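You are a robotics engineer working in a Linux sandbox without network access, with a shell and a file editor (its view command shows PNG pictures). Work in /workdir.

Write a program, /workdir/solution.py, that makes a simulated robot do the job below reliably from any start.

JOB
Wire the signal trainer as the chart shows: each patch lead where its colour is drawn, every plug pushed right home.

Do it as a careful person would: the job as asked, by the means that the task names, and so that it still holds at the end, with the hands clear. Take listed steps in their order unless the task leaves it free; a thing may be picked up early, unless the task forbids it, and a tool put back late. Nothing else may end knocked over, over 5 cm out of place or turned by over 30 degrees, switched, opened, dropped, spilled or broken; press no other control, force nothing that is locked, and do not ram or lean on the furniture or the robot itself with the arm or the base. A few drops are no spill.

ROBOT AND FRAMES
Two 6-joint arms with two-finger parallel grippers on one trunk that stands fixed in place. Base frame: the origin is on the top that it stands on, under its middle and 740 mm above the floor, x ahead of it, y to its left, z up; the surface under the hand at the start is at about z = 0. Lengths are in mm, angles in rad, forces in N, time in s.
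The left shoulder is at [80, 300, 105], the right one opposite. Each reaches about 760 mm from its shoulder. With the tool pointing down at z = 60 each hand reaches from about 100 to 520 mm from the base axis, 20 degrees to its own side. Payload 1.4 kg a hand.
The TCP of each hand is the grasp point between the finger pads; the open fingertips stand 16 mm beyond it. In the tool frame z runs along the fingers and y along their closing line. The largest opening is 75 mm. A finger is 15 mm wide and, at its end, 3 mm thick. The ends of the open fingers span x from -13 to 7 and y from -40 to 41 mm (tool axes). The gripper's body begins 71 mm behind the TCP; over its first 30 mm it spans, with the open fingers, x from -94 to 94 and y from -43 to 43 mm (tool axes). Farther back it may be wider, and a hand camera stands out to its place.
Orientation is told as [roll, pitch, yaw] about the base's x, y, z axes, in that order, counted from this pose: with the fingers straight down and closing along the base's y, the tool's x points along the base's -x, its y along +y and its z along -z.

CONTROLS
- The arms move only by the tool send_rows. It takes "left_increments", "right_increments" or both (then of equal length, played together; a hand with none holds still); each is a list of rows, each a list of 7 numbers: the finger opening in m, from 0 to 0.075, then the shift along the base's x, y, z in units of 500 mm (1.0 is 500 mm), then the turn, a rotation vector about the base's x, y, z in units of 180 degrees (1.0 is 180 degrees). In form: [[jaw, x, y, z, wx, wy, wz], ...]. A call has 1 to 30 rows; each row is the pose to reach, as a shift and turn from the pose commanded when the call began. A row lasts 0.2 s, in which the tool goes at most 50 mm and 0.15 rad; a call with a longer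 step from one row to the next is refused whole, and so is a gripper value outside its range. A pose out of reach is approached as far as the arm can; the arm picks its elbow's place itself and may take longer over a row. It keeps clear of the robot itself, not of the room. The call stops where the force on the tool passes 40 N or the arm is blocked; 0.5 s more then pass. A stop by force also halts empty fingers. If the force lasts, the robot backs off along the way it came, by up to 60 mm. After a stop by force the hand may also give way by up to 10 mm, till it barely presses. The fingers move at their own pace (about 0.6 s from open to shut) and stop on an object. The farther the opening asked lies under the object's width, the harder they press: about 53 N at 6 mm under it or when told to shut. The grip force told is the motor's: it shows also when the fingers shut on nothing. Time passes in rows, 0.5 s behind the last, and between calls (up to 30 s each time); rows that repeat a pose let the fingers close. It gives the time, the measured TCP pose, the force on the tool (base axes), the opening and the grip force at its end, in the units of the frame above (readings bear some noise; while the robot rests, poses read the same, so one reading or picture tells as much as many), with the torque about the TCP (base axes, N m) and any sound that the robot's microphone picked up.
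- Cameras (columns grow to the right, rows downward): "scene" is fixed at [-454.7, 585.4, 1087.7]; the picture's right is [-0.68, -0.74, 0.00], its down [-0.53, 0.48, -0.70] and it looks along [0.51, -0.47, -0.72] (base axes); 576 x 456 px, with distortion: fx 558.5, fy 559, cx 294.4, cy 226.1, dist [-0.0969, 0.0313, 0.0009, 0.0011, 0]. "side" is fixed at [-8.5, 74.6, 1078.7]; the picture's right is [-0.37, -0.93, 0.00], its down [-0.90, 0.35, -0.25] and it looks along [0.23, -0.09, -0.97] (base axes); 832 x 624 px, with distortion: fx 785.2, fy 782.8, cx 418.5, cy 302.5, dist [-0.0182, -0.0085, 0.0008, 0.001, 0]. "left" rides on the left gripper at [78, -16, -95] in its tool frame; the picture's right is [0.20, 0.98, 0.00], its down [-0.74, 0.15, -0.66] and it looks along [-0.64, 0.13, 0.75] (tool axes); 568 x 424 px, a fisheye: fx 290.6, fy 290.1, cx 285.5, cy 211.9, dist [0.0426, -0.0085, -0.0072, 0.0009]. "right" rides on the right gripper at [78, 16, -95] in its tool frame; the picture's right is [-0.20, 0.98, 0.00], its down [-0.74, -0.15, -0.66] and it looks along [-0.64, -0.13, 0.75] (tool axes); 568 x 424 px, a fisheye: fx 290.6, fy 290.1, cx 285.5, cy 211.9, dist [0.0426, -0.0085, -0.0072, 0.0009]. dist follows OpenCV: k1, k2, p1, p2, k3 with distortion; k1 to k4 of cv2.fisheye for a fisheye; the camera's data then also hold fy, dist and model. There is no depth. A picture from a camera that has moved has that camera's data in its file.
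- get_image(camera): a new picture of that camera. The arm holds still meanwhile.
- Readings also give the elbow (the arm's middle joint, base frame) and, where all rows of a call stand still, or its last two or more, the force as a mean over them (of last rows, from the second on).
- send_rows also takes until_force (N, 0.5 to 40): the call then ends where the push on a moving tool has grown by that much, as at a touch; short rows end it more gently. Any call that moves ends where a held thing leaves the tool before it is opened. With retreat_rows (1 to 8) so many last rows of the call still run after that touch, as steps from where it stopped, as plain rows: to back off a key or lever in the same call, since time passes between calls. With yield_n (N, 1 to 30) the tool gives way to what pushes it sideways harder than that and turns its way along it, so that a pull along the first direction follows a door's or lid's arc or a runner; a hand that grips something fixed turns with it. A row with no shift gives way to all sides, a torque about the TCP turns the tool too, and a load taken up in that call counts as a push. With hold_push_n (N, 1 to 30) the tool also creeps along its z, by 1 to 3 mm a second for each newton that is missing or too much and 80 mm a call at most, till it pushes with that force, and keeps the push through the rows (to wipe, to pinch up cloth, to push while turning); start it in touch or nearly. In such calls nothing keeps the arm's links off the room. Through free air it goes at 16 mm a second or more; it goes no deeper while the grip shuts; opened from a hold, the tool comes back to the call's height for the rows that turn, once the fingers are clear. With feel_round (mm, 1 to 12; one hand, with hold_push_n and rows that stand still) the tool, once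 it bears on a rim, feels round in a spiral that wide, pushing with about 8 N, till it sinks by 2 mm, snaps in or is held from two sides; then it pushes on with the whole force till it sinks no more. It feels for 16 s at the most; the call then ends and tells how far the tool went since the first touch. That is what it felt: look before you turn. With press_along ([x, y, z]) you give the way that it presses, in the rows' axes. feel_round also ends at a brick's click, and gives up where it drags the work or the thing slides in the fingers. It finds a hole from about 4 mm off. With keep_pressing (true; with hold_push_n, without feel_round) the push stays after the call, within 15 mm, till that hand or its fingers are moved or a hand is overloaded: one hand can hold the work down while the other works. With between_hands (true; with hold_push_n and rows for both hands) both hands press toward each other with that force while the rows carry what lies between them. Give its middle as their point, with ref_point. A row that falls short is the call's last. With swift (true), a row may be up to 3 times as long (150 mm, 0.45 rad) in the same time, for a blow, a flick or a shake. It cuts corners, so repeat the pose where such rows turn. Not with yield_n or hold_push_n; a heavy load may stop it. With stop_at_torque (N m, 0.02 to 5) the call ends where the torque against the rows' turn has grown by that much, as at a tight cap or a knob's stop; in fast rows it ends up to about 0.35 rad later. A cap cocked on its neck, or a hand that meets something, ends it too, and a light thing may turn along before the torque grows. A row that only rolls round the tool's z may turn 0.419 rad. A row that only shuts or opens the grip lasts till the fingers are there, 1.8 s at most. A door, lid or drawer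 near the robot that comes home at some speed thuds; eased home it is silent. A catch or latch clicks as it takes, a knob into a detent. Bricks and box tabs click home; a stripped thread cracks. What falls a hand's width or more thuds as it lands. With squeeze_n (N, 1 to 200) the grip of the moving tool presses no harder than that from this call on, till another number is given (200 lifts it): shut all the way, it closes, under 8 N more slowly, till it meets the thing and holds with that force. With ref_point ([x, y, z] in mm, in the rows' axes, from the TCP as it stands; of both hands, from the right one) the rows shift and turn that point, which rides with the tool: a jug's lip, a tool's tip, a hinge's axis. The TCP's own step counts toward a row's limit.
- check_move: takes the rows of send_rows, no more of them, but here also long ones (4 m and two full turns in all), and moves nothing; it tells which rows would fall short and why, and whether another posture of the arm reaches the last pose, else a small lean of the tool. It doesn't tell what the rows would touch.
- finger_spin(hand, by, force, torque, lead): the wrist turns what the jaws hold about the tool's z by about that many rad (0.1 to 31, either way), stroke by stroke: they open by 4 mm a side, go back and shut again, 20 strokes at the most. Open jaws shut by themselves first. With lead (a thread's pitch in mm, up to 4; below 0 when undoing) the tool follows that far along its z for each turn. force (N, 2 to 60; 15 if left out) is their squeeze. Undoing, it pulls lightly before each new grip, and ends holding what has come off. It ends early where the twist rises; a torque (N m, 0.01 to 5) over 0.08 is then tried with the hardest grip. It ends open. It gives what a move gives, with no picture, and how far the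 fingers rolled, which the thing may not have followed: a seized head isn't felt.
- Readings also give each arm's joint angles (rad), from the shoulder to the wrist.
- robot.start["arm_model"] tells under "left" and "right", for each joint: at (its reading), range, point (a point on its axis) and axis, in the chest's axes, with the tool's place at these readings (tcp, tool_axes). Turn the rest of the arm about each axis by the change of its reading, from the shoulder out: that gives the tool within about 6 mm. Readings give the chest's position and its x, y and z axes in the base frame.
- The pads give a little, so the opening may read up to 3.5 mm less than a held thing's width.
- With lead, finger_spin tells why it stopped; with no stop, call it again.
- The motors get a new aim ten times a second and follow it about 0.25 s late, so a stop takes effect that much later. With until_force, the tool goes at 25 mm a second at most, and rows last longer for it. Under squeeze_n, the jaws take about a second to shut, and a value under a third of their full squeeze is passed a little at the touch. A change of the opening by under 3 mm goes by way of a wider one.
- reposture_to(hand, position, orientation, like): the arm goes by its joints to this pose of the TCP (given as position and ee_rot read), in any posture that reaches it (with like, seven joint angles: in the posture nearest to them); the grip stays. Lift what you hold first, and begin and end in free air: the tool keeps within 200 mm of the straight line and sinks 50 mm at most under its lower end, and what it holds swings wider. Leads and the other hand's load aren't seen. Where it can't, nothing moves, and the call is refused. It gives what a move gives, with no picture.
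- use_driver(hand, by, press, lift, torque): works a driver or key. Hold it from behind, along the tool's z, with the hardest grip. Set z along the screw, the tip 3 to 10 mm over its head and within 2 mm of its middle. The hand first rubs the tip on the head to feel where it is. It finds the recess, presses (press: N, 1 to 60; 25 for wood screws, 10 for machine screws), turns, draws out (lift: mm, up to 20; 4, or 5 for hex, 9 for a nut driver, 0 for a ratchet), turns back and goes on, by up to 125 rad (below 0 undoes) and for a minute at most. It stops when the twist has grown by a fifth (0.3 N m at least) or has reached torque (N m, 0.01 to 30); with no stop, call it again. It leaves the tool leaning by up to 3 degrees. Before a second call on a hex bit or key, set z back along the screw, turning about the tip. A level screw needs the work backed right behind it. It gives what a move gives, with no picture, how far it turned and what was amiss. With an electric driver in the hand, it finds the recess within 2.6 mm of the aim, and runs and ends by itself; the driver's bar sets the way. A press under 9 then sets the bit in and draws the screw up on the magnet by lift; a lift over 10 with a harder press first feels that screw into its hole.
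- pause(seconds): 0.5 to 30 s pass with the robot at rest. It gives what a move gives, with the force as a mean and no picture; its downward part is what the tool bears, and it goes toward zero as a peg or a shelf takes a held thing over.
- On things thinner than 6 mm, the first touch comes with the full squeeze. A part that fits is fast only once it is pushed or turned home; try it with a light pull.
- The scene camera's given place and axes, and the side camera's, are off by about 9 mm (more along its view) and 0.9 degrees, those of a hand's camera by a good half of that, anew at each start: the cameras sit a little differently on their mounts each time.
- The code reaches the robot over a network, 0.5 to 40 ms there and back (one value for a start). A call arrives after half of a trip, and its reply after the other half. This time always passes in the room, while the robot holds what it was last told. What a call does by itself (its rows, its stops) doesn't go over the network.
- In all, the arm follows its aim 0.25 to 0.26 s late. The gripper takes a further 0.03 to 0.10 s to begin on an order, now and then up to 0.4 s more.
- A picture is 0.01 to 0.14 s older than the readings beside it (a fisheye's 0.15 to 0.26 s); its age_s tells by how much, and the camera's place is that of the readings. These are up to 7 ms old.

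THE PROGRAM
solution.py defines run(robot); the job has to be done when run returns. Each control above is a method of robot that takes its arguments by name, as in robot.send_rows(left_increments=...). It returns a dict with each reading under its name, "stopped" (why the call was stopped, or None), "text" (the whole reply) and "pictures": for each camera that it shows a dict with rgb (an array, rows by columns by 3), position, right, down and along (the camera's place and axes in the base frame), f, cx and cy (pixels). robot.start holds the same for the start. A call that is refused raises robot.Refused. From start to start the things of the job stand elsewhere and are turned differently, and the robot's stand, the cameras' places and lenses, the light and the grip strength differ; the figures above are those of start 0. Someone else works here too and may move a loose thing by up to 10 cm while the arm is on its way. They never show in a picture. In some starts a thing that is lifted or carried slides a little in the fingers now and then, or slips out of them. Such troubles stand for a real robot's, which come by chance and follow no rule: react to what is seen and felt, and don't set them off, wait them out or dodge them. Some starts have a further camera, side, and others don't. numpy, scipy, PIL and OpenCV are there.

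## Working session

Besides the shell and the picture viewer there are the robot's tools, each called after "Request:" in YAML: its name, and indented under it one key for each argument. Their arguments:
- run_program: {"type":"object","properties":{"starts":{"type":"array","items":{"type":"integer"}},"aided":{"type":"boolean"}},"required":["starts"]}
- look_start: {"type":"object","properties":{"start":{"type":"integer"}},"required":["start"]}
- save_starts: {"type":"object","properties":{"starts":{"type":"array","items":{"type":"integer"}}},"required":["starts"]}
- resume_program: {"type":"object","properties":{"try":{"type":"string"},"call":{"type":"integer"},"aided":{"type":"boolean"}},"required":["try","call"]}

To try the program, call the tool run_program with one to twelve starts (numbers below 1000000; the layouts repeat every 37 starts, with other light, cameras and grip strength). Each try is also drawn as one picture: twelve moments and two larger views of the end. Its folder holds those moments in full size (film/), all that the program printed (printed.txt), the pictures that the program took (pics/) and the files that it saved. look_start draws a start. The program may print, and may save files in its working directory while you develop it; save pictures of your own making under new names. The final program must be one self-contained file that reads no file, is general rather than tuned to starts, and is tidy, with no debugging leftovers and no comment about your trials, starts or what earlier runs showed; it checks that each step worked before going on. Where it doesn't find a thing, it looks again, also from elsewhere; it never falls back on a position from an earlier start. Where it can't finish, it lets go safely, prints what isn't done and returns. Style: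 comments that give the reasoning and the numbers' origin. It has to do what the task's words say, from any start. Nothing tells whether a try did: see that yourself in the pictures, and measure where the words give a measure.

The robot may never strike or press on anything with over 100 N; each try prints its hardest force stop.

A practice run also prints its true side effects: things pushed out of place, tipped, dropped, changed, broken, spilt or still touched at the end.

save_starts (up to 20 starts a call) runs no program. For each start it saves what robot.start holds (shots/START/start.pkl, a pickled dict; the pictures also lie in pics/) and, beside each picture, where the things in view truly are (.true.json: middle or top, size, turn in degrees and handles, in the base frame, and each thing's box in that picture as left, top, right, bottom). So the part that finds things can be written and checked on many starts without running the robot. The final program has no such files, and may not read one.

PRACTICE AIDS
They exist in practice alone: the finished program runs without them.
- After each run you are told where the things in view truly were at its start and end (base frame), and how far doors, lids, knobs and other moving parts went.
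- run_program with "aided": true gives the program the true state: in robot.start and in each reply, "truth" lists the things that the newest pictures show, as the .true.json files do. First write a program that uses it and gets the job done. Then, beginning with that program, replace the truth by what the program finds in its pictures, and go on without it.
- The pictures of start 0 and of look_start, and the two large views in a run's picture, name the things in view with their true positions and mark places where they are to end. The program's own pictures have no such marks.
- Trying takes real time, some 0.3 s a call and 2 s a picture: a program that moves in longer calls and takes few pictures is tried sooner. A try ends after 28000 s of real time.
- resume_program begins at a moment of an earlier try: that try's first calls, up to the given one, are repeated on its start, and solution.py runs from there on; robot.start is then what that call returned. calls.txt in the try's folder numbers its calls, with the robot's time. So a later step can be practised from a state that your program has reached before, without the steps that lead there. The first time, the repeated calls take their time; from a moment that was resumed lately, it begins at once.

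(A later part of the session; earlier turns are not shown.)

Request:
run_program:
  starts: [1,2,3,4,5,7,8,9,10,11,13,19]
  aided: true

```text
start 1: the program ran to its end; ended at 2425 s after 1206 calls; force stops 0; side effects: none; picture: runs/034_start1/film.png
truly, at the start (base frame, mm): red patch lead middle [233.0, 291.0, 3.0]; red banana plug middle [213.0, 189.0, 6.0], turned -96.0 degrees; red banana plug middle [253.0, 189.0, 6.0], turned -98.0 degrees; green patch lead middle [181.0, -274.0, 3.0]; green banana plug middle [213.0, -176.0, 6.0], turned -110.0 degrees; green banana plug middle [248.0, -196.0, 6.0], turned -119.0 degrees; yellow patch lead middle [321.0, 248.0, 3.0]; yellow banana plug middle [301.0, 147.0, 6.0], turned -75.0 degrees; yellow banana plug middle [341.0, 147.0, 6.0], turned -93.0 degrees; white patch lead middle [303.0, -342.0, 3.0]; white banana plug middle [290.0, -240.0, 6.0], turned -84.0 degrees; white banana plug middle [330.0, -242.0, 6.0], turned -93.0 degrees; blue patch lead middle [408.0, 271.0, 3.0]; blue banana plug middle [389.0, 169.0, 6.0], turned -93.0 degrees; blue banana plug middle [429.0, 169.0, 6.0], turned -85.0 degrees; black patch lead middle [475.0, -384.0, 3.0]
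truly, at the end (base frame, mm): red patch lead middle [366.0, 53.0, 72.0]; red banana plug middle [351.0, -34.0, 60.0], turned -148.0 degrees; red banana plug middle [418.0, 70.0, 60.0], turned 151.0 degrees; green patch lead middle [419.0, -50.0, 82.0]; green banana plug middle [418.0, 0.0, 63.0], turned -10.0 degrees; green banana plug middle [351.0, -72.0, 60.0], turned 72.0 degrees; yellow patch lead middle [403.0, 23.0, 73.0]; yellow banana plug middle [418.0, -35.0, 63.0], turned -141.0 degrees; yellow banana plug middle [351.0, 61.0, 63.0], turned 169.0 degrees; white patch lead middle [390.0, -92.0, 126.0]; white banana plug middle [418.0, -100.0, 60.0], turned -1.0 degrees; white banana plug middle [352.0, -129.0, 60.0], turned 31.0 degrees; blue patch lead middle [394.0, -62.0, 83.0]; blue banana plug middle [351.0, 23.0, 62.0], turned -169.0 degrees; blue banana plug middle [419.0, -140.0, 60.0], turned 35.0 degrees; black patch lead middle [366.0, -173.0, 84.0]

start 2: the program ran to its end; ended at 1732 s after 787 calls; force stops 0; side effects: none; picture: runs/034_start2/film.png
truly, at the start (base frame, mm): red patch lead middle [204.0, 151.0, 3.0]; red banana plug middle [164.0, 56.0, 6.0], turned -108.0 degrees; red banana plug middle [203.0, 48.0, 6.0], turned -110.0 degrees; green patch lead middle [171.0, -345.0, 3.0]; green banana plug middle [161.0, -242.0, 6.0], turned -86.0 degrees; green banana plug middle [201.0, -246.0, 6.0], turned -95.0 degrees; yellow patch lead middle [348.0, 257.0, 3.0]; yellow banana plug middle [338.0, 154.0, 6.0], turned -69.0 degrees; yellow banana plug middle [378.0, 158.0, 6.0], turned -88.0 degrees; white patch lead middle [332.0, -385.0, 3.0]; white banana plug middle [309.0, -284.0, 6.0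], turned -79.0 degrees; white banana plug middle [349.0, -284.0, 6.0], turned -88.0 degrees; blue patch lead middle [420.0, 293.0, 3.0]; blue banana plug middle [409.0, 190.0, 6.0], turned -88.0 degrees; blue banana plug middle [449.0, 194.0, 6.0], turned -80.0 degrees; black patch lead middle [447.0, -393.0, 3.0]
truly, at the end (base frame, mm): red patch lead middle [356.0, 45.0, 77.0]; red banana plug middle [379.0, 84.0, 60.0], turned -110.0 degrees; red banana plug middle [328.0, -28.0, 60.0], turned 114.0 degrees; green patch lead middle [361.0, 5.0, 90.0]; green banana plug middle [389.0, 15.0, 60.0], turned -75.0 degrees; green banana plug middle [333.0, -65.0, 60.0], turned 83.0 degrees; yellow patch lead middle [339.0, 118.0, 59.0]; yellow banana plug middle [314.0, 66.0, 60.0], turned 116.0 degrees; yellow banana plug middle [406.0, 28.0, 58.0], turned -169.0 degrees; white patch lead middle [402.0, -110.0, 81.0]; white banana plug middle [404.0, -89.0, 60.0], turned -7.0 degrees; white banana plug middle [341.0, -121.0, 60.0], turned 36.0 degrees; blue patch lead middle [290.0, 93.0, 41.0]; blue banana plug middle [320.0, 29.0, 60.0], turned 134.0 degrees; blue banana plug middle [395.0, 156.0, 8.0], turned -92.0 degrees; black patch lead middle [392.0, -189.0, 63.0]

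start 3: the program ran to its end; ended at 1040 s after 517 calls; force stops 0; side effects: none; picture: runs/034_start3/film.png
truly, at the start (base frame, mm): red patch lead middle [169.0, -90.0, 3.0]; red banana plug middle [130.0, -186.0, 6.0], turned -107.0 degrees; red banana plug middle [169.0, -194.0, 6.0], turned -109.0 degrees; green patch lead middle [144.0, -611.0, 3.0]; green banana plug middle [88.0, -524.0, 6.0], turned -59.0 degrees; green banana plug middle [125.0, -509.0, 6.0], turned -68.0 degrees; yellow patch lead middle [287.0, -18.0, 3.0]; yellow banana plug middle [257.0, -117.0, 6.0], turned -80.0 degrees; yellow banana plug middle [297.0, -121.0, 6.0], turned -99.0 degrees; white patch lead middle [263.0, -662.0, 3.0]; white banana plug middle [257.0, -558.0, 6.0], turned -89.0 degrees; white banana plug middle [297.0, -564.0, 6.0], turned -98.0 degrees; blue patch lead middle [368.0, -24.0, 3.0]; blue banana plug middle [338.0, -123.0, 6.0], turned -99.0 degrees; blue banana plug middle [378.0, -127.0, 6.0], turned -91.0 degrees; black patch lead middle [424.0, -678.0, 3.0]
truly, at the end (base frame, mm): red patch lead middle [383.0, -310.0, 86.0]; red banana plug middle [365.0, -235.0, 60.0], turned 2.0 degrees; red banana plug middle [301.0, -341.0, 60.0], turned 19.0 degrees; green patch lead middle [369.0, -326.0, 86.0]; green banana plug middle [367.0, -305.0, 60.0], turned -1.0 degrees; green banana plug middle [303.0, -379.0, 62.0], turned 179.0 degrees; yellow patch lead middle [371.0, -296.0, 78.0]; yellow banana plug middle [368.0, -340.0, 60.0], turned -145.0 degrees; yellow banana plug middle [298.0, -246.0, 60.0], turned 10.0 degrees; white patch lead middle [359.0, -384.0, 92.0]; white banana plug middle [371.0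, -410.0, 60.0], turned -20.0 degrees; white banana plug middle [304.0, -436.0, 60.0], turned 113.0 degrees; blue patch lead middle [323.0, -383.0, 80.0]; blue banana plug middle [299.0, -284.0, 60.0], turned 75.0 degrees; blue banana plug middle [372.0, -445.0, 60.0], turned -5.0 degrees; black patch lead middle [344.0, -470.0, 81.0]

start 4: the program ran to its end; ended at 1830 s after 924 calls; force stops 1, the hardest at 47 N; side effects: none; picture: runs/034_start4/film.png
truly, at the start (base frame, mm): red patch lead middle [109.0, -56.0, 3.0]; red banana plug middle [105.0, -159.0, 6.0], turned -87.0 degrees; red banana plug middle [144.0, -153.0, 6.0], turned -89.0 degrees; green patch lead middle [137.0, -552.0, 3.0]; green banana plug middle [78.0, -468.0, 6.0], turned -56.0 degrees; green banana plug middle [114.0, -452.0, 6.0], turned -65.0 degrees; yellow patch lead middle [318.0, 46.0, 3.0]; yellow banana plug middle [277.0, -49.0, 6.0], turned -87.0 degrees; yellow banana plug middle [316.0, -58.0, 6.0], turned -106.0 degrees; white patch lead middle [329.0, -615.0, 3.0]; white banana plug middle [265.0, -534.0, 6.0], turned -54.0 degrees; white banana plug middle [301.0, -516.0, 6.0], turned -63.0 degrees; blue patch lead middle [418.0, 31.0, 3.0]; blue banana plug middle [364.0, -57.0, 6.0], turned -113.0 degrees; blue banana plug middle [402.0, -71.0, 6.0], turned -105.0 degrees; black patch lead middle [401.0, -637.0, 3.0]
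truly, at the end (base frame, mm): red patch lead middle [289.0, -275.0, 78.0]; red banana plug middle [304.0, -207.0, 60.0], turned -176.0 degrees; red banana plug middle [209.0, -285.0, 60.0], turned 22.0 degrees; green patch lead middle [256.0, -322.0, 85.0]; green banana plug middle [283.0, -274.0, 60.0], turned 57.0 degrees; green banana plug middle [197.0, -322.0, 60.0], turned -155.0 degrees; yellow patch lead middle [234.0, -258.0, 86.0]; yellow banana plug middle [237.0, -195.0, 60.0], turned 19.0 degrees; yellow banana plug middle [272.0, -307.0, 60.0], turned -5.0 degrees; white patch lead middle [238.0, -445.0, 65.0]; white banana plug middle [259.0, -510.0, 8.0], turned -82.0 degrees; white banana plug middle [180.0, -376.0, 60.0], turned 176.0 degrees; blue patch lead middle [240.0, -321.0, 84.0]; blue banana plug middle [226.0, -231.0, 60.0], turned -15.0 degrees; blue banana plug middle [241.0, -407.0, 60.0], turned -93.0 degrees; black patch lead middle [167.0, -453.0, 62.0]

start 5: the program ran to its end; ended at 2458 s after 1228 calls; force stops 0; side effects: none; picture: runs/034_start5/film.png
truly, at the start (base frame, mm): red patch lead middle [244.0, 260.0, 3.0]; red banana plug middle [254.0, 156.0, 6.0], turned -79.0 degrees; red banana plug middle [292.0, 168.0, 6.0], turned -81.0 degrees; green patch lead middle [271.0, -393.0, 3.0]; green banana plug middle [232.0, -297.0, 6.0], turned -69.0 degrees; green banana plug middle [271.0, -290.0, 6.0], turned -78.0 degrees; yellow patch lead middle [378.0, 253.0, 3.0]; yellow banana plug middle [345.0, 155.0, 6.0], turned -82.0 degrees; yellow banana plug middle [385.0, 149.0, 6.0], turned -101.0 degrees; white patch lead middle [402.0, -358.0, 3.0]; white banana plug middle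 [342.0, -274.0, 6.0], turned -72.0 degrees; white banana plug middle [379.0, -257.0, 6.0], turned -93.0 degrees; blue patch lead middle [445.0, 270.0, 3.0]; blue banana plug middle [422.0, 170.0, 6.0], turned -95.0 degrees; blue banana plug middle [462.0, 169.0, 6.0], turned -87.0 degrees; black patch lead middle [426.0, -401.0, 4.0]
truly, at the end (base frame, mm): red patch lead middle [350.0, 39.0, 76.0]; red banana plug middle [337.0, -38.0, 60.0], turned -139.0 degrees; red banana plug middle [383.0, 77.0, 60.0], turned 108.0 degrees; green patch lead middle [378.0, -162.0, 57.0]; green banana plug middle [292.0, -208.0, 10.0], turned -126.0 degrees; green banana plug middle [344.0, -75.0, 60.0], turned 89.0 degrees; yellow patch lead middle [350.0, 43.0, 67.0]; yellow banana plug middle [318.0, 55.0, 60.0], turned 77.0 degrees; yellow banana plug middle [403.0, -26.0, 60.0], turned 102.0 degrees; white patch lead middle [392.0, -56.0, 89.0]; white banana plug middle [417.0, -95.0, 60.0], turned -171.0 degrees; white banana plug middle [356.0, -131.0, 60.0], turned -150.0 degrees; blue patch lead middle [354.0, -67.0, 99.0]; blue banana plug middle [326.0, 18.0, 63.0], turned 95.0 degrees; blue banana plug middle [423.0, -129.0, 60.0], turned 22.0 degrees; black patch lead middle [365.0, -130.0, 105.0]

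start 7: the program crashed; ended at 128 s after 38 calls; force stops 0; side effects: none; picture: runs/034_start7/film.png
truly, at the start (base frame, mm): red patch lead middle [142.0, -73.0, 3.0]; red banana plug middle [149.0, -177.0, 6.0], turned -80.0 degrees; red banana plug middle [188.0, -166.0, 6.0], turned -83.0 degrees; green patch lead middle [247.0, -663.0, 3.0]; green banana plug middle [184.0, -581.0, 6.0], turned -54.0 degrees; green banana plug middle [220.0, -563.0, 6.0], turned -63.0 degrees; yellow patch lead middle [305.0, -7.0, 3.0]; yellow banana plug middle [325.0, -108.0, 6.0], turned -52.0 degrees; yellow banana plug middle [362.0, -93.0, 6.0], turned -71.0 degrees; white patch lead middle [380.0, -660.0, 3.0]; white banana plug middle [329.0, -570.0, 6.0], turned -62.0 degrees; white banana plug middle [368.0, -557.0, 6.0], turned -70.0 degrees; blue patch lead middle [408.0, -39.0, 3.0]; blue banana plug middle [421.0, -142.0, 6.0], turned -75.0 degrees; blue banana plug middle [459.0, -129.0, 6.0], turned -67.0 degrees; black patch lead middle [455.0, -632.0, 3.0]
truly, at the end (base frame, mm): red patch lead middle [142.0, -73.0, 3.0]; red banana plug middle [149.0, -177.0, 6.0], turned -80.0 degrees; red banana plug middle [188.0, -166.0, 6.0], turned -83.0 degrees; green patch lead middle [247.0, -663.0, 3.0]; green banana plug middle [184.0, -581.0, 6.0], turned -54.0 degrees; green banana plug middle [220.0, -563.0, 6.0], turned -63.0 degrees; yellow patch lead middle [305.0, -7.0, 3.0]; yellow banana plug middle [325.0, -108.0, 6.0], turned -52.0 degrees; yellow banana plug middle [362.0, -93.0, 6.0], turned -71.0 degrees; white patch lead middle [380.0, -660.0, 3.0]; white banana plug middle [329.0, -570.0, 6.0], turned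 -62.0 degrees; white banana plug middle [368.0, -557.0, 6.0], turned -70.0 degrees; blue patch lead middle [408.0, -39.0, 3.0]; blue banana plug middle [421.0, -142.0, 6.0], turned -75.0 degrees; blue banana plug middle [459.0, -129.0, 6.0], turned -67.0 degrees; black patch lead middle [455.0, -632.0, 3.0]
Traceback (most recent call last):
  File "/workdir/src/h_job.py", line 434, in run
    job.study_chart(views)
    ~~~~~~~~~~~~~~~^^^^^^^
  File "/workdir/src/g_setup.py", line 190, in study_chart
    raise Setback('the chart could not be read')
dev.Setback: the chart could not be read

start 8: the program ran to its end; ended at 1238 s after 654 calls; force stops 0; side effects: none; picture: runs/034_start8/film.png
truly, at the start (base frame, mm): red patch lead middle [113.0, -63.0, 3.0]; red banana plug middle [119.0, -167.0, 6.0], turned -81.0 degrees; red banana plug middle [158.0, -157.0, 6.0], turned -83.0 degrees; green patch lead middle [122.0, -591.0, 3.0]; green banana plug middle [113.0, -488.0, 6.0], turned -87.0 degrees; green banana plug middle [153.0, -492.0, 6.0], turned -96.0 degrees; yellow patch lead middle [289.0, -6.0, 3.0]; yellow banana plug middle [274.0, -109.0, 6.0], turned -72.0 degrees; yellow banana plug middle [314.0, -107.0, 6.0], turned -90.0 degrees; white patch lead middle [327.0, -688.0, 4.0]; white banana plug middle [283.0, -595.0, 6.0], turned -145.0 degrees; white banana plug middle [322.0, -584.0, 6.0], turned -169.0 degrees; blue patch lead middle [384.0, -41.0, 3.0]; blue banana plug middle [361.0, -141.0, 6.0], turned -94.0 degrees; blue banana plug middle [401.0, -142.0, 6.0], turned -86.0 degrees; black patch lead middle [374.0, -674.0, 3.0]
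truly, at the end (base frame, mm): red patch lead middle [361.0, -303.0, 87.0]; red banana plug middle [374.0, -230.0, 60.0], turned -173.0 degrees; red banana plug middle [291.0, -322.0, 60.0], turned 1.0 degrees; green patch lead middle [364.0, -345.0, 101.0]; green banana plug middle [363.0, -299.0, 60.0], turned -91.0 degrees; green banana plug middle [285.0, -359.0, 60.0], turned 168.0 degrees; yellow patch lead middle [378.0, -266.0, 102.0]; yellow banana plug middle [357.0, -334.0, 60.0], turned -92.0 degrees; yellow banana plug middle [306.0, -228.0, 60.0], turned 12.0 degrees; white patch lead middle [346.0, -424.0, 78.0]; white banana plug middle [346.0, -403.0, 62.0], turned 62.0 degrees; white banana plug middle [277.0, -416.0, 60.0], turned 173.0 degrees; blue patch lead middle [349.0, -354.0, 83.0]; blue banana plug middle [300.0, -266.0, 60.0], turned -2.0 degrees; blue banana plug middle [341.0, -437.0, 60.0], turned -153.0 degrees; black patch lead middle [416.0, -433.0, 31.0]

start 9: the program ran to its end; ended at 1329 s after 676 calls; force stops 2, the hardest at 42 N; side effects: none; picture: runs/034_start9/film.png
truly, at the start (base frame, mm): red patch lead middle [272.0, -25.0, 3.0]; red banana plug middle [270.0, -128.0, 6.0], turned -85.0 degrees; red banana plug middle [310.0, -121.0, 6.0], turned -87.0 degrees; green patch lead middle [206.0, -569.0, 3.0]; green banana plug middle [184.0, -468.0, 6.0], turned -79.0 degrees; green banana plug middle [224.0, -467.0, 6.0], turned -88.0 degrees; yellow patch lead middle [384.0, -29.0, 3.0]; yellow banana plug middle [362.0, -131.0, 6.0], turned -76.0 degrees; yellow banana plug middle [402.0, -132.0, 6.0], turned -95.0 degrees; white patch lead middle [302.0, -635.0, 3.0];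 white banana plug middle [308.0, -532.0, 6.0], turned -95.0 degrees; white banana plug middle [347.0, -542.0, 6.0], turned -104.0 degrees; blue patch lead middle [563.0, -22.0, 3.0]; blue banana plug middle [501.0, -104.0, 6.0], turned -119.0 degrees; blue banana plug middle [536.0, -122.0, 6.0], turned -111.0 degrees; black patch lead middle [487.0, -679.0, 3.0]
truly, at the end (base frame, mm): red patch lead middle [443.0, -239.0, 79.0]; red banana plug middle [404.0, -330.0, 60.0], turned -70.0 degrees; red banana plug middle [471.0, -227.0, 60.0], turned 13.0 degrees; green patch lead middle [468.0, -365.0, 81.0]; green banana plug middle [470.0, -297.0, 62.0], turned 172.0 degrees; green banana plug middle [403.0, -368.0, 60.0], turned 177.0 degrees; yellow patch lead middle [419.0, -316.0, 73.0]; yellow banana plug middle [404.0, -235.0, 60.0], turned 10.0 degrees; yellow banana plug middle [471.0, -332.0, 60.0], turned 5.0 degrees; white patch lead middle [485.0, -397.0, 87.0]; white banana plug middle [470.0, -402.0, 60.0], turned 155.0 degrees; white banana plug middle [403.0, -425.0, 60.0], turned -169.0 degrees; blue patch lead middle [451.0, -351.0, 77.0]; blue banana plug middle [404.0, -273.0, 63.0], turned 73.0 degrees; blue banana plug middle [470.0, -436.0, 60.0], turned -30.0 degrees; black patch lead middle [527.0, -496.0, 47.0]

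start 10: the program crashed; ended at 15 s after 6 calls; force stops 0; side effects: none; picture: runs/034_start10/film.png
truly, at the start (base frame, mm): red patch lead middle [149.0, 275.0, 3.0]; red banana plug middle [114.0, 177.0, 6.0], turned -104.0 degrees; red banana plug middle [153.0, 171.0, 6.0], turned -106.0 degrees; green patch lead middle [195.0, -321.0, 3.0]; green banana plug middle [171.0, -220.0, 6.0], turned -78.0 degrees; green banana plug middle [211.0, -219.0, 6.0], turned -87.0 degrees; yellow patch lead middle [282.0, 299.0, 3.0]; yellow banana plug middle [258.0, 198.0, 6.0], turned -77.0 degrees; yellow banana plug middle [298.0, 197.0, 6.0], turned -95.0 degrees; white patch lead middle [283.0, -333.0, 3.0]; white banana plug middle [286.0, -230.0, 6.0], turned -93.0 degrees; white banana plug middle [325.0, -238.0, 6.0], turned -102.0 degrees; blue patch lead middle [375.0, 327.0, 3.0]; blue banana plug middle [365.0, 225.0, 6.0], turned -88.0 degrees; blue banana plug middle [404.0, 228.0, 6.0], turned -80.0 degrees; black patch lead middle [423.0, -292.0, 3.0]
truly, at the end (base frame, mm): red patch lead middle [149.0, 275.0, 3.0]; red banana plug middle [114.0, 177.0, 6.0], turned -104.0 degrees; red banana plug middle [153.0, 171.0, 6.0], turned -106.0 degrees; green patch lead middle [195.0, -321.0, 3.0]; green banana plug middle [171.0, -220.0, 6.0], turned -78.0 degrees; green banana plug middle [211.0, -219.0, 6.0], turned -87.0 degrees; yellow patch lead middle [282.0, 299.0, 3.0]; yellow banana plug middle [258.0, 198.0, 6.0], turned -77.0 degrees; yellow banana plug middle [298.0, 197.0, 6.0], turned -95.0 degrees; white patch lead middle [283.0, -333.0, 3.0]; white banana plug middle [286.0, -230.0, 6.0], turned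 -93.0 degrees; white banana plug middle [325.0, -238.0, 6.0], turned -102.0 degrees; blue patch lead middle [375.0, 327.0, 3.0]; blue banana plug middle [365.0, 225.0, 6.0], turned -88.0 degrees; blue banana plug middle [404.0, 228.0, 6.0], turned -80.0 degrees; black patch lead middle [423.0, -292.0, 3.0]
Traceback (most recent call last):
  File "/workdir/src/h_job.py", line 433, in run
    views = job.tour()
  File "/workdir/src/g_setup.py", line 153, in tour
    self.travel(arm, visited[-1], 140, hold=2)
    ~~~~~~~~~~~^^^^^^^^^^^^^^^^^^^^^^^^^^^^^^^
  File "/workdir/src/g_setup.py", line 58, in travel
    raise Setback('no clear way for the %s arm' % arm.hand)
dev.Setback: no clear way for the left arm

start 11: the program ran to its end; ended at 1363 s after 711 calls; force stops 1, the hardest at 40 N; side effects: none; picture: runs/034_start11/film.png
truly, at the start (base frame, mm): red patch lead middle [324.0, -46.0, 3.0]; red banana plug middle [301.0, -147.0, 6.0], turned -97.0 degrees; red banana plug middle [341.0, -148.0, 6.0], turned -99.0 degrees; green patch lead middle [341.0, -675.0, 3.0]; green banana plug middle [288.0, -586.0, 6.0], turned -61.0 degrees; green banana plug middle [325.0, -573.0, 6.0], turned -70.0 degrees; yellow patch lead middle [430.0, -6.0, 3.0]; yellow banana plug middle [383.0, -98.0, 6.0], turned -90.0 degrees; yellow banana plug middle [421.0, -109.0, 6.0], turned -109.0 degrees; white patch lead middle [425.0, -657.0, 4.0]; white banana plug middle [391.0, -557.0, 6.0], turned -106.0 degrees; white banana plug middle [428.0, -557.0, 6.0], turned 133.0 degrees; blue patch lead middle [490.0, -73.0, 3.0]; blue banana plug middle [463.0, -173.0, 6.0], turned -97.0 degrees; blue banana plug middle [503.0, -176.0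, 6.0], turned -89.0 degrees; black patch lead middle [474.0, -671.0, 4.0]
truly, at the end (base frame, mm): red patch lead middle [384.0, -296.0, 74.0]; red banana plug middle [316.0, -326.0, 60.0], turned -74.0 degrees; red banana plug middle [374.0, -218.0, 60.0], turned 10.0 degrees; green patch lead middle [380.0, -336.0, 83.0]; green banana plug middle [380.0, -287.0, 60.0], turned 4.0 degrees; green banana plug middle [319.0, -364.0, 60.0], turned -174.0 degrees; yellow patch lead middle [329.0, -297.0, 82.0]; yellow banana plug middle [308.0, -232.0, 60.0], turned 24.0 degrees; yellow banana plug middle [383.0, -322.0, 63.0], turned 14.0 degrees; white patch lead middle [352.0, -445.0, 86.0]; white banana plug middle [324.0, -421.0, 60.0], turned -133.0 degrees; white banana plug middle [389.0, -392.0, 60.0], turned -64.0 degrees; blue patch lead middle [344.0, -327.0, 96.0]; blue banana plug middle [311.0, -269.0, 61.0], turned 68.0 degrees; blue banana plug middle [392.0, -426.0, 60.0], turned -29.0 degrees; black patch lead middle [369.0, -431.0, 86.0]

start 13: the program crashed; ended at 1434 s after 691 calls; force stops 0; side effects: none; picture: runs/034_start13/film.png
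truly, at the start (base frame, mm): red patch lead middle [187.0, -144.0, 3.0]; red banana plug middle [165.0, -245.0, 6.0], turned -97.0 degrees; red banana plug middle [205.0, -246.0, 6.0], turned -99.0 degrees; green patch lead middle [285.0, -712.0, 3.0]; green banana plug middle [229.0, -625.0, 6.0], turned -59.0 degrees; green banana plug middle [266.0, -610.0, 6.0], turned -68.0 degrees; yellow patch lead middle [400.0, -66.0, 4.0]; yellow banana plug middle [373.0, -167.0, 6.0], turned -44.0 degrees; yellow banana plug middle [413.0, -167.0, 6.0], turned 79.0 degrees; white patch lead middle [421.0, -719.0, 3.0]; white banana plug middle [371.0, -629.0, 6.0], turned -63.0 degrees; white banana plug middle [409.0, -617.0, 6.0], turned -72.0 degrees; blue patch lead middle [453.0, -66.0, 4.0]; blue banana plug middle [453.0, -167.0, 6.0], turned 14.0 degrees; blue banana plug middle [492.0, -164.0, 6.0], turned -60.0 degrees; black patch lead middle [495.0, -727.0, 3.0]
truly, at the end (base frame, mm): red patch lead middle [355.0, -305.0, 61.0]; red banana plug middle [269.0, -243.0, 12.0], turned -26.0 degrees; red banana plug middle [321.0, -393.0, 60.0], turned 18.0 degrees; green patch lead middle [398.0, -410.0, 93.0]; green banana plug middle [388.0, -360.0, 60.0], turned -99.0 degrees; green banana plug middle [321.0, -431.0, 60.0], turned 179.0 degrees; yellow patch lead middle [371.0, -343.0, 84.0]; yellow banana plug middle [321.0, -298.0, 60.0], turned 5.0 degrees; yellow banana plug middle [388.0, -395.0, 60.0], turned -106.0 degrees; white patch lead middle [329.0, -539.0, 104.0]; white banana plug middle [320.0, -488.0, 61.0], turned 29.0 degrees; white banana plug middle [388.0, -464.0, 60.0], turned 89.0 degrees; blue patch lead middle [358.0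, -393.0, 87.0]; blue banana plug middle [321.0, -336.0, 60.0], turned 176.0 degrees; blue banana plug middle [387.0, -499.0, 60.0], turned 118.0 degrees; black patch lead middle [493.0, -726.0, 3.0]
Traceback (most recent call last):
  File "/workdir/src/h_job.py", line 435, in run
    job.wire(views)
    ~~~~~~~~^^^^^^^
  File "/workdir/src/h_job.py", line 414, in wire
    self.connect_all()
    ~~~~~~~~~~~~~~~~^^
  File "/workdir/src/h_job.py", line 426, in connect_all
    self.park(self.active)
    ~~~~~~~~~^^^^^^^^^^^^^
  File "/workdir/src/g_setup.py", line 66, in park
    self.travel(arm, np.array([.15 * np.sign(arm.kin.base[1]), -.45, 1.85, 1.15, np.pi / 2, 0]), 170)
    ~~~~~~~~~~~^^^^^^^^^^^^^^^^^^^^^^^^^^^^^^^^^^^^^^^^^^^^^^^^^^^^^^^^^^^^^^^^^^^^^^^^^^^^^^^^^^^^^^
  File "/workdir/src/g_setup.py", line 60, in travel
    raise Setback('the %s arm was held up on its way' % arm.hand)
dev.Setback: the right arm was held up on its way

start 19: the program crashed; ended at 127 s after 38 calls; force stops 0; side effects: none; picture: runs/034_start19/film.png
truly, at the start (base frame, mm): red patch lead middle [115.0, -81.0, 3.0]; red banana plug middle [89.0, -181.0, 6.0], turned -99.0 degrees; red banana plug middle [129.0, -183.0, 6.0], turned -101.0 degrees; green patch lead middle [71.0, -556.0, 3.0]; green banana plug middle [93.0, -455.0, 6.0], turned -104.0 degrees; green banana plug middle [130.0, -471.0, 6.0], turned -113.0 degrees; yellow patch lead middle [281.0, -25.0, 3.0]; yellow banana plug middle [287.0, -129.0, 6.0], turned -60.0 degrees; yellow banana plug middle [326.0, -119.0, 6.0], turned -79.0 degrees; white patch lead middle [248.0, -678.0, 3.0]; white banana plug middle [261.0, -575.0, 6.0], turned -99.0 degrees; white banana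 plug middle [299.0, -588.0, 6.0], turned -108.0 degrees; blue patch lead middle [389.0, -14.0, 3.0]; blue banana plug middle [369.0, -116.0, 6.0], turned -93.0 degrees; blue banana plug middle [409.0, -116.0, 6.0], turned -85.0 degrees; black patch lead middle [401.0, -543.0, 3.0]
truly, at the end (base frame, mm): red patch lead middle [115.0, -81.0, 3.0]; red banana plug middle [89.0, -181.0, 6.0], turned -99.0 degrees; red banana plug middle [129.0, -183.0, 6.0], turned -101.0 degrees; green patch lead middle [71.0, -556.0, 3.0]; green banana plug middle [93.0, -455.0, 6.0], turned -104.0 degrees; green banana plug middle [130.0, -471.0, 6.0], turned -113.0 degrees; yellow patch lead middle [281.0, -25.0, 3.0]; yellow banana plug middle [287.0, -129.0, 6.0], turned -60.0 degrees; yellow banana plug middle [326.0, -119.0, 6.0], turned -79.0 degrees; white patch lead middle [248.0, -678.0, 3.0]; white banana plug middle [261.0, -575.0, 6.0], turned -99.0 degrees; white banana plug middle [299.0, -588.0, 6.0], turned -108.0 degrees; blue patch lead middle [389.0, -14.0, 3.0]; blue banana plug middle [369.0, -116.0, 6.0], turned -93.0 degrees; blue banana plug middle [409.0, -116.0, 6.0], turned -85.0 degrees; black patch lead middle [401.0, -543.0, 3.0]
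Traceback (most recent call last):
  File "/workdir/src/h_job.py", line 434, in run
    job.study_chart(views)
    ~~~~~~~~~~~~~~~^^^^^^^
  File "/workdir/src/g_setup.py", line 190, in study_chart
    raise Setback('the chart could not be read')
dev.Setback: the chart could not be read
```

```bash
cd /workdir; ls; wc -l src/*.py; ls runs | tail -15; cat res.sh log.sh seg.sh build.py
```

```text
__pycache__
arm.py
ba.py
build.py
crops.sh
dev.py
last.sh
lastpics.sh
lib.py
log.sh
mont.py
panel.py
pics
pv.py
res.sh
runs
seg.sh
shots
solution.py
src
src_033
start0
t1.py
t10.py
t11.py
t12.py
t13.py
t14.py
t15.py
t16.py
t17.py
t18.py
t2.py
t3.py
t4.py
t5.py
t6.py
t7.py
t8.py
t9.py
tr.py
v
vw.py
  219 src/a_geom.py
  163 src/b_arm.py
  147 src/c_panel.py
  169 src/d_plug.py
  309 src/e_bench.py
   72 src/f_chart.py
  190 src/g_setup.py
  435 src/h_job.py
 1704 total
033_start13
033_start3
033_start9
034_start1
034_start10
034_start11
034_start13
034_start19
034_start2
034_start3
034_start4
034_start5
034_start7
034_start8
034_start9
#!/bin/bash
# usage: res.sh run call [python lines]   (no args: whole run)
if [ -z "$1" ]; then printf "import sys\nsys.path.insert(0,'/workdir')\nfrom dev import *\n" > /workdir/solution.py; exit; fi
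cat > /workdir/solution.py <<F
import sys
sys.path.insert(0,'/workdir')
from dev import *
def run(robot):
    W=DBG.load(robot,'/workdir/runs/$1/ck_$2.pkl')
    for a in W.arms: a.tether=None
    ${3:-W.connect_all()}
F
#!/bin/bash
# usage: log.sh [run] [extra exclude regex]
d=/workdir/runs/${1:-$(ls /workdir/runs | tail -1)}; echo $d; grep -Ev "travel|tour|calibrated|^ |${2:-zzzz}" $d/log.txt | cut -c1-150 | tr -s ' '
#!/bin/bash
# usage: seg.sh run from to [exclude]
awk -F'[][]' -v a=$2 -v b=$3 '/^\[/{if($2+0>=a&&$2+0<=b)print}' /workdir/runs/$1/log.txt | grep -Ev "CHECKP|${4:-zzzz}" | tr -s ' ' | sed 's/\[ /[/g; s/\. / /g; s/\.\]/]/g' | cut -c1-140
import glob,sys
def source(): return ''.join(open(f).read() for f in sorted(glob.glob('/workdir/src/*.py')))
if __name__=='__main__': open('/workdir/solution.py','w').write(source())
```

```bash
cd /workdir; cat src/a_geom.py src/b_arm.py
```

```text
import collections
import copy

import cv2
import numpy as np
from scipy import ndimage
from scipy.optimize import least_squares
from scipy.spatial.transform import Rotation

UP = np.array([0., 0., 1.])
DOWN = np.diag([-1., 1., -1.])      # tool axes at roll = pitch = yaw = 0
DEG = np.pi / 180


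# ---------------------------------------------------------------- geometry

def turn(axis, angle):
    """Rotation matrices about base axis 0, 1 or 2, for any array of angles."""
    angle = np.asarray(angle, float)
    i, j = (axis + 1) % 3, (axis + 2) % 3
    R = np.zeros(angle.shape + (3, 3))
    R[..., axis, axis] = 1
    R[..., i, i] = R[..., j, j] = np.cos(angle)
    R[..., j, i] = np.sin(angle)
    R[..., i, j] = -np.sin(angle)
    return R


def exp_rot(v):
    return Rotation.from_rotvec(v).as_matrix()


def log_rot(R):
    return Rotation.from_matrix(R).as_rotvec()


def inv(R):
    return np.swapaxes(R, -1, -2)


def apply(R, v):
    return (R @ np.asarray(v, float)[..., None])[..., 0]


def vec(*parts):
    return np.stack(np.broadcast_arrays(*parts), -1).astype(float)


def norm(v):
    return np.linalg.norm(v, axis=-1)


def unit(v):
    return v / (norm(v)[..., None] + 1e-12)


def heading(angle):
    return vec(np.cos(angle), np.sin(angle), 0)


def bearing(v):
    return np.arctan2(v[..., 1], v[..., 0])


def wrap(angle):
    return (angle + np.pi) % (2 * np.pi) - np.pi


def combos(*axes):
    """Every combination of the given values, as one flat array for each axis."""
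    return [a.ravel() for a in np.meshgrid(*axes, indexing='ij')]


def tool_axes(side, tilt):
    """Tool with its camera side toward the bearing `side`; tilt > 0 lifts that side."""
    return turn(2, np.asarray(side) + np.pi) @ turn(1, tilt) @ DOWN


class Kinematics:
    """Closed-form model of an arm: a yaw joint, three parallel pitch joints, two wrist joints."""
    USED = [0, 1, 3, 4, 5, 6]           # the third of the seven listed joints is fixed

    def __init__(self, start, hand):
        model, chest = start['arm_model'][hand], np.array(start['chest position'])
        at, self.range, points, axes = (np.array(model[k], float)[self.USED]
                                        for k in ('at', 'range', 'point', 'axis'))
        self.range[0] = np.sort(self.range[0] * np.sign(axes[0, 2]))    # the left yaw reads mirrored
        # Turn the model to the posture with the upper arm upright and the tool straight down.
        chain = np.vstack([points, model['tcp']]) + chest
        change = np.array([0, 0, 1, 1, 1, 0]) * np.pi / 2 - at
        for i in range(5, -1, -1):
            chain[i + 1:] = (chain[i + 1:] - chain[i]) @ exp_rot(unit(axes[i]) * change[i]).T + chain[i]
        self.base = chain[0] * [1, 1, 0]
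        wrist = vec(chain[5, 0], self.base[1], chain[4, 2])
        self.wrist = DOWN @ (wrist - chain[6])
        # Links in the arm's plane, as complex numbers (outward + i * up).
        self.links = np.diff(np.vstack([self.base, chain[1:4], wrist]) @ [1, 0, 1j])

    def plane(self, q):
        pitch = np.cumsum(q[..., :4] * [0, 1, 1, 1], -1) - np.array([0, 0, .5, 1]) * np.pi
        return np.cumsum(self.links * np.exp(-1j * pitch), -1), pitch[..., 3]

    def joints(self, q):
        """Places of shoulder, elbow, wrist pitch joint and wrist centre."""
        c = self.plane(q)[0]
        return self.base + c.real[..., None] * heading(q[..., :1]) + c.imag[..., None] * UP

    def forward(self, q):
        R = (turn(2, q[..., 0]) @ turn(1, self.plane(q)[1]) @ turn(0, np.pi / 2 - q[..., 4])
             @ turn(2, -q[..., 5]) @ DOWN)
        return self.joints(q)[..., 3, :] - R @ self.wrist, R

    def inverse(self, p, R):
        w = p + R @ self.wrist - self.base
        yaw = bearing(w)
        M = turn(2, -yaw) @ R @ DOWN
        pitch = np.arctan2(M[..., 0, 2], M[..., 2, 2])
        shoulder, upper, fore, last = self.links
        c = np.hypot(w[..., 0], w[..., 1]) + 1j * w[..., 2] - shoulder - last * np.exp(-1j * pitch)
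        bend = np.arccos(np.clip((abs(c) ** 2 - abs(upper) ** 2 - abs(fore) ** 2)
                                 / (2 * abs(upper * fore)), -1, 1))
        lean = np.angle((abs(upper) + abs(fore) * np.exp(-1j * bend)) * upper / c)
        elbow = bend + np.angle(fore / upper) + np.pi / 2
        return vec(yaw, lean, elbow, pitch + np.pi - lean - elbow,
                   np.pi / 2 + np.arcsin(np.clip(M[..., 1, 2], -1, 1)),
                   -np.arctan2(M[..., 1, 0], M[..., 1, 1]))

    def margin(self, q):
        """Distance (rad) to the nearest joint limit; a nearly stretched arm counts as one."""
        room = np.minimum(q - self.range[:, 0], self.range[:, 1] - q).min(-1)
        return np.minimum(room, q[..., 2] - .6)

    def jacobian(self, q, point):
        """Motion (m/rad) of a point of the tool for each joint."""
        p, R = self.forward(q + 1e-4 * np.eye(7, 6))
        moved = p + R @ point
        return (moved[:6] - moved[6]).T * 10

    def gravity(self, q):
        """Rough weight torques (N m), from lumped masses (kg) along a light arm."""
        def energy(q):
            z = self.plane(q)[0].imag
            p, R = self.forward(q)
            return (z @ [.75, 1.25, .95, .4] + .7 * (p + R @ [-40, 0, -110])[..., 2]) * 9.81e-3
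        e = energy(q[..., None, :] + 1e-4 * np.eye(7, 6))
        return (e[..., 6:] - e[..., :6]) / 1e-4


class View:
    """A picture with its lens and its place; the columns of R are right, down and along."""

    def __init__(self, picture, t=None, R=None):
        self.picture, self.rgb = picture, picture['rgb']
        self.t = np.array(picture['position'], float) if t is None else t
        self.R = R if R is not None else Rotation.from_matrix(
            np.array([picture[k] for k in ('right', 'down', 'along')]).T).as_matrix()
        self.focal = np.array([picture['f'], picture.get('fy', picture['f'])])
        self.centre = np.array([picture['cx'], picture['cy']])
        self.dist = np.array(picture.get('dist', np.zeros(5)), float)
        self.fisheye = picture.get('model') == 'fisheye'

    def at(self, t, R):
        view = copy.copy(self)
        view.t, view.R = t, R
        return view

    def within(self, t, R):
        """The same view, told in the frame that stands at (t, R)."""
        return self.at(R.T @ (self.t - t), R.T @ self.R)

    def lens(self, c):
        """Pixels of points in camera axes; points far outside the lens's field land off the picture."""
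        x, y, z = c[..., 0], c[..., 1], c[..., 2]
        r = np.hypot(x, y) + 1e-9
        angle = np.arctan2(r, z)
        if self.fisheye:
            gain = angle * np.polyval(np.r_[self.dist[3::-1], 1], angle * angle) / r
            flat = np.where((angle < 1.25)[..., None], c[..., :2] * gain[..., None], 9)
        else:
            k1, k2, p1, p2, k3 = self.dist
            x, y = x / np.maximum(z, 1), y / np.maximum(z, 1)
            r2 = x * x + y * y
            gain = 1 + r2 * (k1 + r2 * (k2 + r2 * k3))
            flat = np.where((angle < .85)[..., None],
                            vec(x * gain + 2 * p1 * x * y + p2 * (r2 + 2 * x * x),
                                y * gain + 2 * p2 * x * y + p1 * (r2 + 2 * y * y)), 9)
        return flat * self.focal + self.centre

    def project(self, points):
        return self.lens((points - self.t) @ self.R)

    def ray(self, uv):
        flat = (np.asarray(uv, float) - self.centre) / self.focal
        if self.fisheye:
            angle = r = norm(flat)
            for _ in range(8):
                angle = r / np.polyval(np.r_[self.dist[3::-1], 1], np.minimum(angle, 1.25) ** 2)
            c = np.concatenate([unit(flat) * np.sin(angle)[..., None], np.cos(angle)[..., None]], -1)
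        else:
            flat = cv2.undistortPoints(flat.reshape(-1, 1, 2), np.eye(3), self.dist).reshape(flat.shape)
            c = unit(vec(flat[..., 0], flat[..., 1], 1))
        return c @ self.R.T

    def on_plane(self, uv, z):
        ray = self.ray(uv)
        return self.t + ray * (z - self.t[2]) / ray[..., 2:]


def sample(image, uv):
    """Bilinear values of an image at any array of pixels; 0 outside."""
    flat = uv.reshape(-1, 2).astype(np.float32)
    n = len(flat)
    flat = np.pad(flat, ((0, -n % 1024), (0, 0))).reshape(-1, 1024, 2)
    values = cv2.remap(image, flat, None, cv2.INTER_LINEAR)
    return values.reshape((-1,) + image.shape[2:])[:n].reshape(uv.shape[:-1] + image.shape[2:])


def grid(x0, x1, y0, y1, step, z=0.):
    return vec(np.arange(x0, x1, step)[:, None], np.arange(y0, y1, step), z)


# ---------------------------------------------------------------- one arm

STIFFNESS = np.array([80., 80., 80., 10., 10., 10.])        # of the joint servos, N m/rad
PLAY = np.array([9., 15., 15., 14., 14., 12.]) * 1e-3       # friction torque over stiffness, rad
# What is calibrated, as (usual value, spread): joint zeros (rad), sag under weight (rad/N m),
# backlash of the gears (rad), the camera's shift (mm) and turn (rad) on its mount, and the
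# lean of the arm's base (rad).
USUAL, SPREAD = np.array(
    [(0, .015), (0, .01), (0, .01), (0, .035), (0, .035), (0, .035)]
    + [(0, 1e-9), (.0005, .001), (.0005, .001), (.004, .004), (0, .003), (0, 1e-9)]
    + [(.0025, .002), (.0005, .001), (.0005, .001), (.0005, .001), (.001, .002), (.001, .002)]
    + [(0, 5)] * 3 + [(0, .007)] * 3 + [(0, .006)] * 2).T


class Arm:
    """Moves one arm in calibrated coordinates.

    A joint stays put until its aim is PLAY ahead of it, so every aim is given that lead in
    the direction in which the joint has to go. `lag` is the aim's present lead.
    """

    def __init__(self, robot, hand):
        self.robot, self.hand = robot, hand
        self.kin = Kinematics(robot.start, hand)
        self.errors = USUAL.copy()
        self.lag = np.zeros(6)
        self.jaw = robot.start[hand + '_width']
        self.white = np.ones(3)
        self.held = self.tether = None  # the grip on the plug in hand, and its cable
        self.sounds = ''
        self.mount = View(robot.start['pictures'][hand]).within(*self.read_pose(robot.start))
        self.note(robot.start)

    def read_pose(self, reply):
        return (np.array(reply[self.hand + '_position'], float),
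                Rotation.from_euler('xyz', reply[self.hand + '_ee_rot']).as_matrix() @ DOWN)

    def note(self, reply):
        self.reply = reply
        self.sounds += str(reply.get('heard') or '')
        self.q = self.kin.inverse(*self.read_pose(reply))
        self.width = reply[self.hand + '_width']
        self.force = np.array(reply[self.hand + '_force'])
        self.squeeze = reply[self.hand + '_finger_force']

    def bend(self, q, lag=0., errors=None):
        """True joint angles less the motors' angles."""
        errors = self.errors if errors is None else errors
        return errors[:6] + errors[6:12] * self.kin.gravity(q) - errors[12:18] * np.clip(lag / PLAY, -1, 1)

    def place(self, q, lag=0., errors=None):
        """Where the tool truly is at the motor angles q."""
        errors = self.errors if errors is None else errors
        p, R = self.kin.forward(q + self.bend(q, lag, errors))
        lean = exp_rot(np.r_[errors[24:], 0])
        return (p - self.kin.base) @ lean.T + self.kin.base, lean @ R

    @property
    def pose(self):
        return self.place(self.q, self.lag)

    def solve(self, p, R, lag=0.):
        lean = exp_rot(np.r_[self.errors[24:], 0])
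        q = self.kin.inverse((p - self.kin.base) @ lean + self.kin.base, lean.T @ R)
        return q - self.bend(q - self.errors[:6], lag)

    def camera(self, errors=None):
        """The camera's calibrated place in the tool frame."""
        errors = self.errors if errors is None else errors
        return self.mount.t + errors[18:21], exp_rot(errors[21:24]) @ self.mount.R

    def view(self, picture, q, lag):
        (p, R), (t, M) = self.place(q, lag), self.camera()
        view = View(picture, p + R @ t, R @ M)
        view.arm, view.q, view.lag, view.width = self, q, lag, self.width
        return view

    def look(self):
        picture = self.robot.get_image(camera=self.hand)['pictures'][self.hand]
        return self.view(picture, self.q.copy(), self.lag.copy())

    def send(self, aims, hold=1, touching=False, **options):
        """Plays joint aims as rows; returns why the call was stopped, or None."""
        before, aims = self.q, np.array([self.q + self.lag, *aims, *[aims[-1]] * hold])
        p, R = self.kin.forward(aims)
        rows = np.c_[np.full(len(aims) - 1, self.jaw / 1000), (p[1:] - p[0]) / 500,
                     log_rot(R[1:] @ R[0].T) / np.pi]
        self.note(self.robot.send_rows(**{self.hand + '_increments': rows.tolist()}, **options))
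        self.lag = aims[-1] - self.q
        self.strain = np.maximum(abs(self.lag) - PLAY, 0)
        if self.tether:
            self.tether = self.tether.after(self.q[None] if self.reply['stopped'] else aims)
        if self.reply['stopped']:
            self.lag = np.zeros(6)          # a stop sets the aim to where the arm is
        elif not touching:
            # A joint that has travelled trails by its whole play, whatever was believed before.
            last = aims[-1] - aims[-2 - hold]
            travelled = (abs(self.q - before) > .02) & (abs(last) > .004)
            self.lag = np.where(travelled, PLAY * np.sign(last), np.clip(self.lag, -PLAY, PLAY))
        return self.reply['stopped']

    def play(self, aims, step=35., hold=1, **options):
        """Sends aims in rows of at most `step` mm and 0.11 rad, in as many calls as it takes."""
        for _ in range(12):
            rows, last = [], self.q + self.lag
            for aim in aims:
                p, R = self.kin.forward(np.linspace(last, aim, 9))
                n = int(8 * max(norm(np.diff(p, axis=0)).max() / step,
                                norm(log_rot(R[1:] @ inv(R[:-1]))).max() / .11)) + 1
                rows += list(np.linspace(last, aim, n + 1)[1:])
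                last = aim
            if len(rows) + hold <= 30:
                return self.send(rows, hold=hold, **options)
            if self.send(rows[:25], hold=0, **options):
                return self.reply['stopped']
            aims = rows[25:]
        return 'the arm does not follow'

    def follow(self, path, **options):
        """Takes the joints through the given motor angles."""
        q, lag, aims = self.q, self.lag, []
        for goal in path:
            moves = abs(goal - q) > .0015
            q, lag = np.where(moves, goal, q), np.where(moves, PLAY * np.sign(goal - q), lag)
            aims.append(q + lag)
        return self.play(aims, **options)

    def straight(self, p, R=None, pitch=12.):
        """Motor angles along the straight way to a pose."""
        p0, R0 = self.pose
        w = np.zeros(3) if R is None else log_rot(R @ R0.T)
        part = np.linspace(0, 1, int(max(norm(p - p0) / pitch, norm(w) / .09)) + 2)[1:, None]
        return self.solve(p0 + part * (p - p0), exp_rot(part * w) @ R0, self.lag)

    def glide(self, p, R=None, **options):
        return self.follow(self.straight(p, R), **options)

    def pushing(self, p, R, force, point):
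        """The aim at which the soft joints hold a pose while the tool's `point` exerts `force`."""
        q = self.solve(p, R)
        return q + self.kin.jacobian(q, point).T @ force / STIFFNESS

    def grip(self, opening, **options):
        self.jaw = opening
        return self.send([self.q + self.lag], hold=0, touching=True, **options)

    def align(self, point, goal):
        """Turns the wrist until the shoulder alone can lower the tool's `point` onto `goal`.

        The large joints stick and slip by 2 to 4 mm at the tool, the wrist by less than 1 mm if it
        always comes slowly from the same side. Returns the joints' remaining changes.
        """
        wrist, used = np.array([0, 0, 0, 1, 1, 0]), [1, 3, 4]
        for attempt in range(6):
            (p, R), change = self.pose, np.zeros(6)
            change[used] = np.linalg.solve(self.kin.jacobian(self.q, point)[:, used] * 1e3, goal - p - R @ point)
            if attempt == 5 or attempt and norm(change * wrist) < .003:
                return change
            lead = self.lag if attempt else np.where(wrist, PLAY, self.lag)
            aim = self.q + lead + change * wrist
            self.send([aim - back * wrist for back in (.06, .06, .04, .025, .018, .012, .008, .004, 0)], touching=True)
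```

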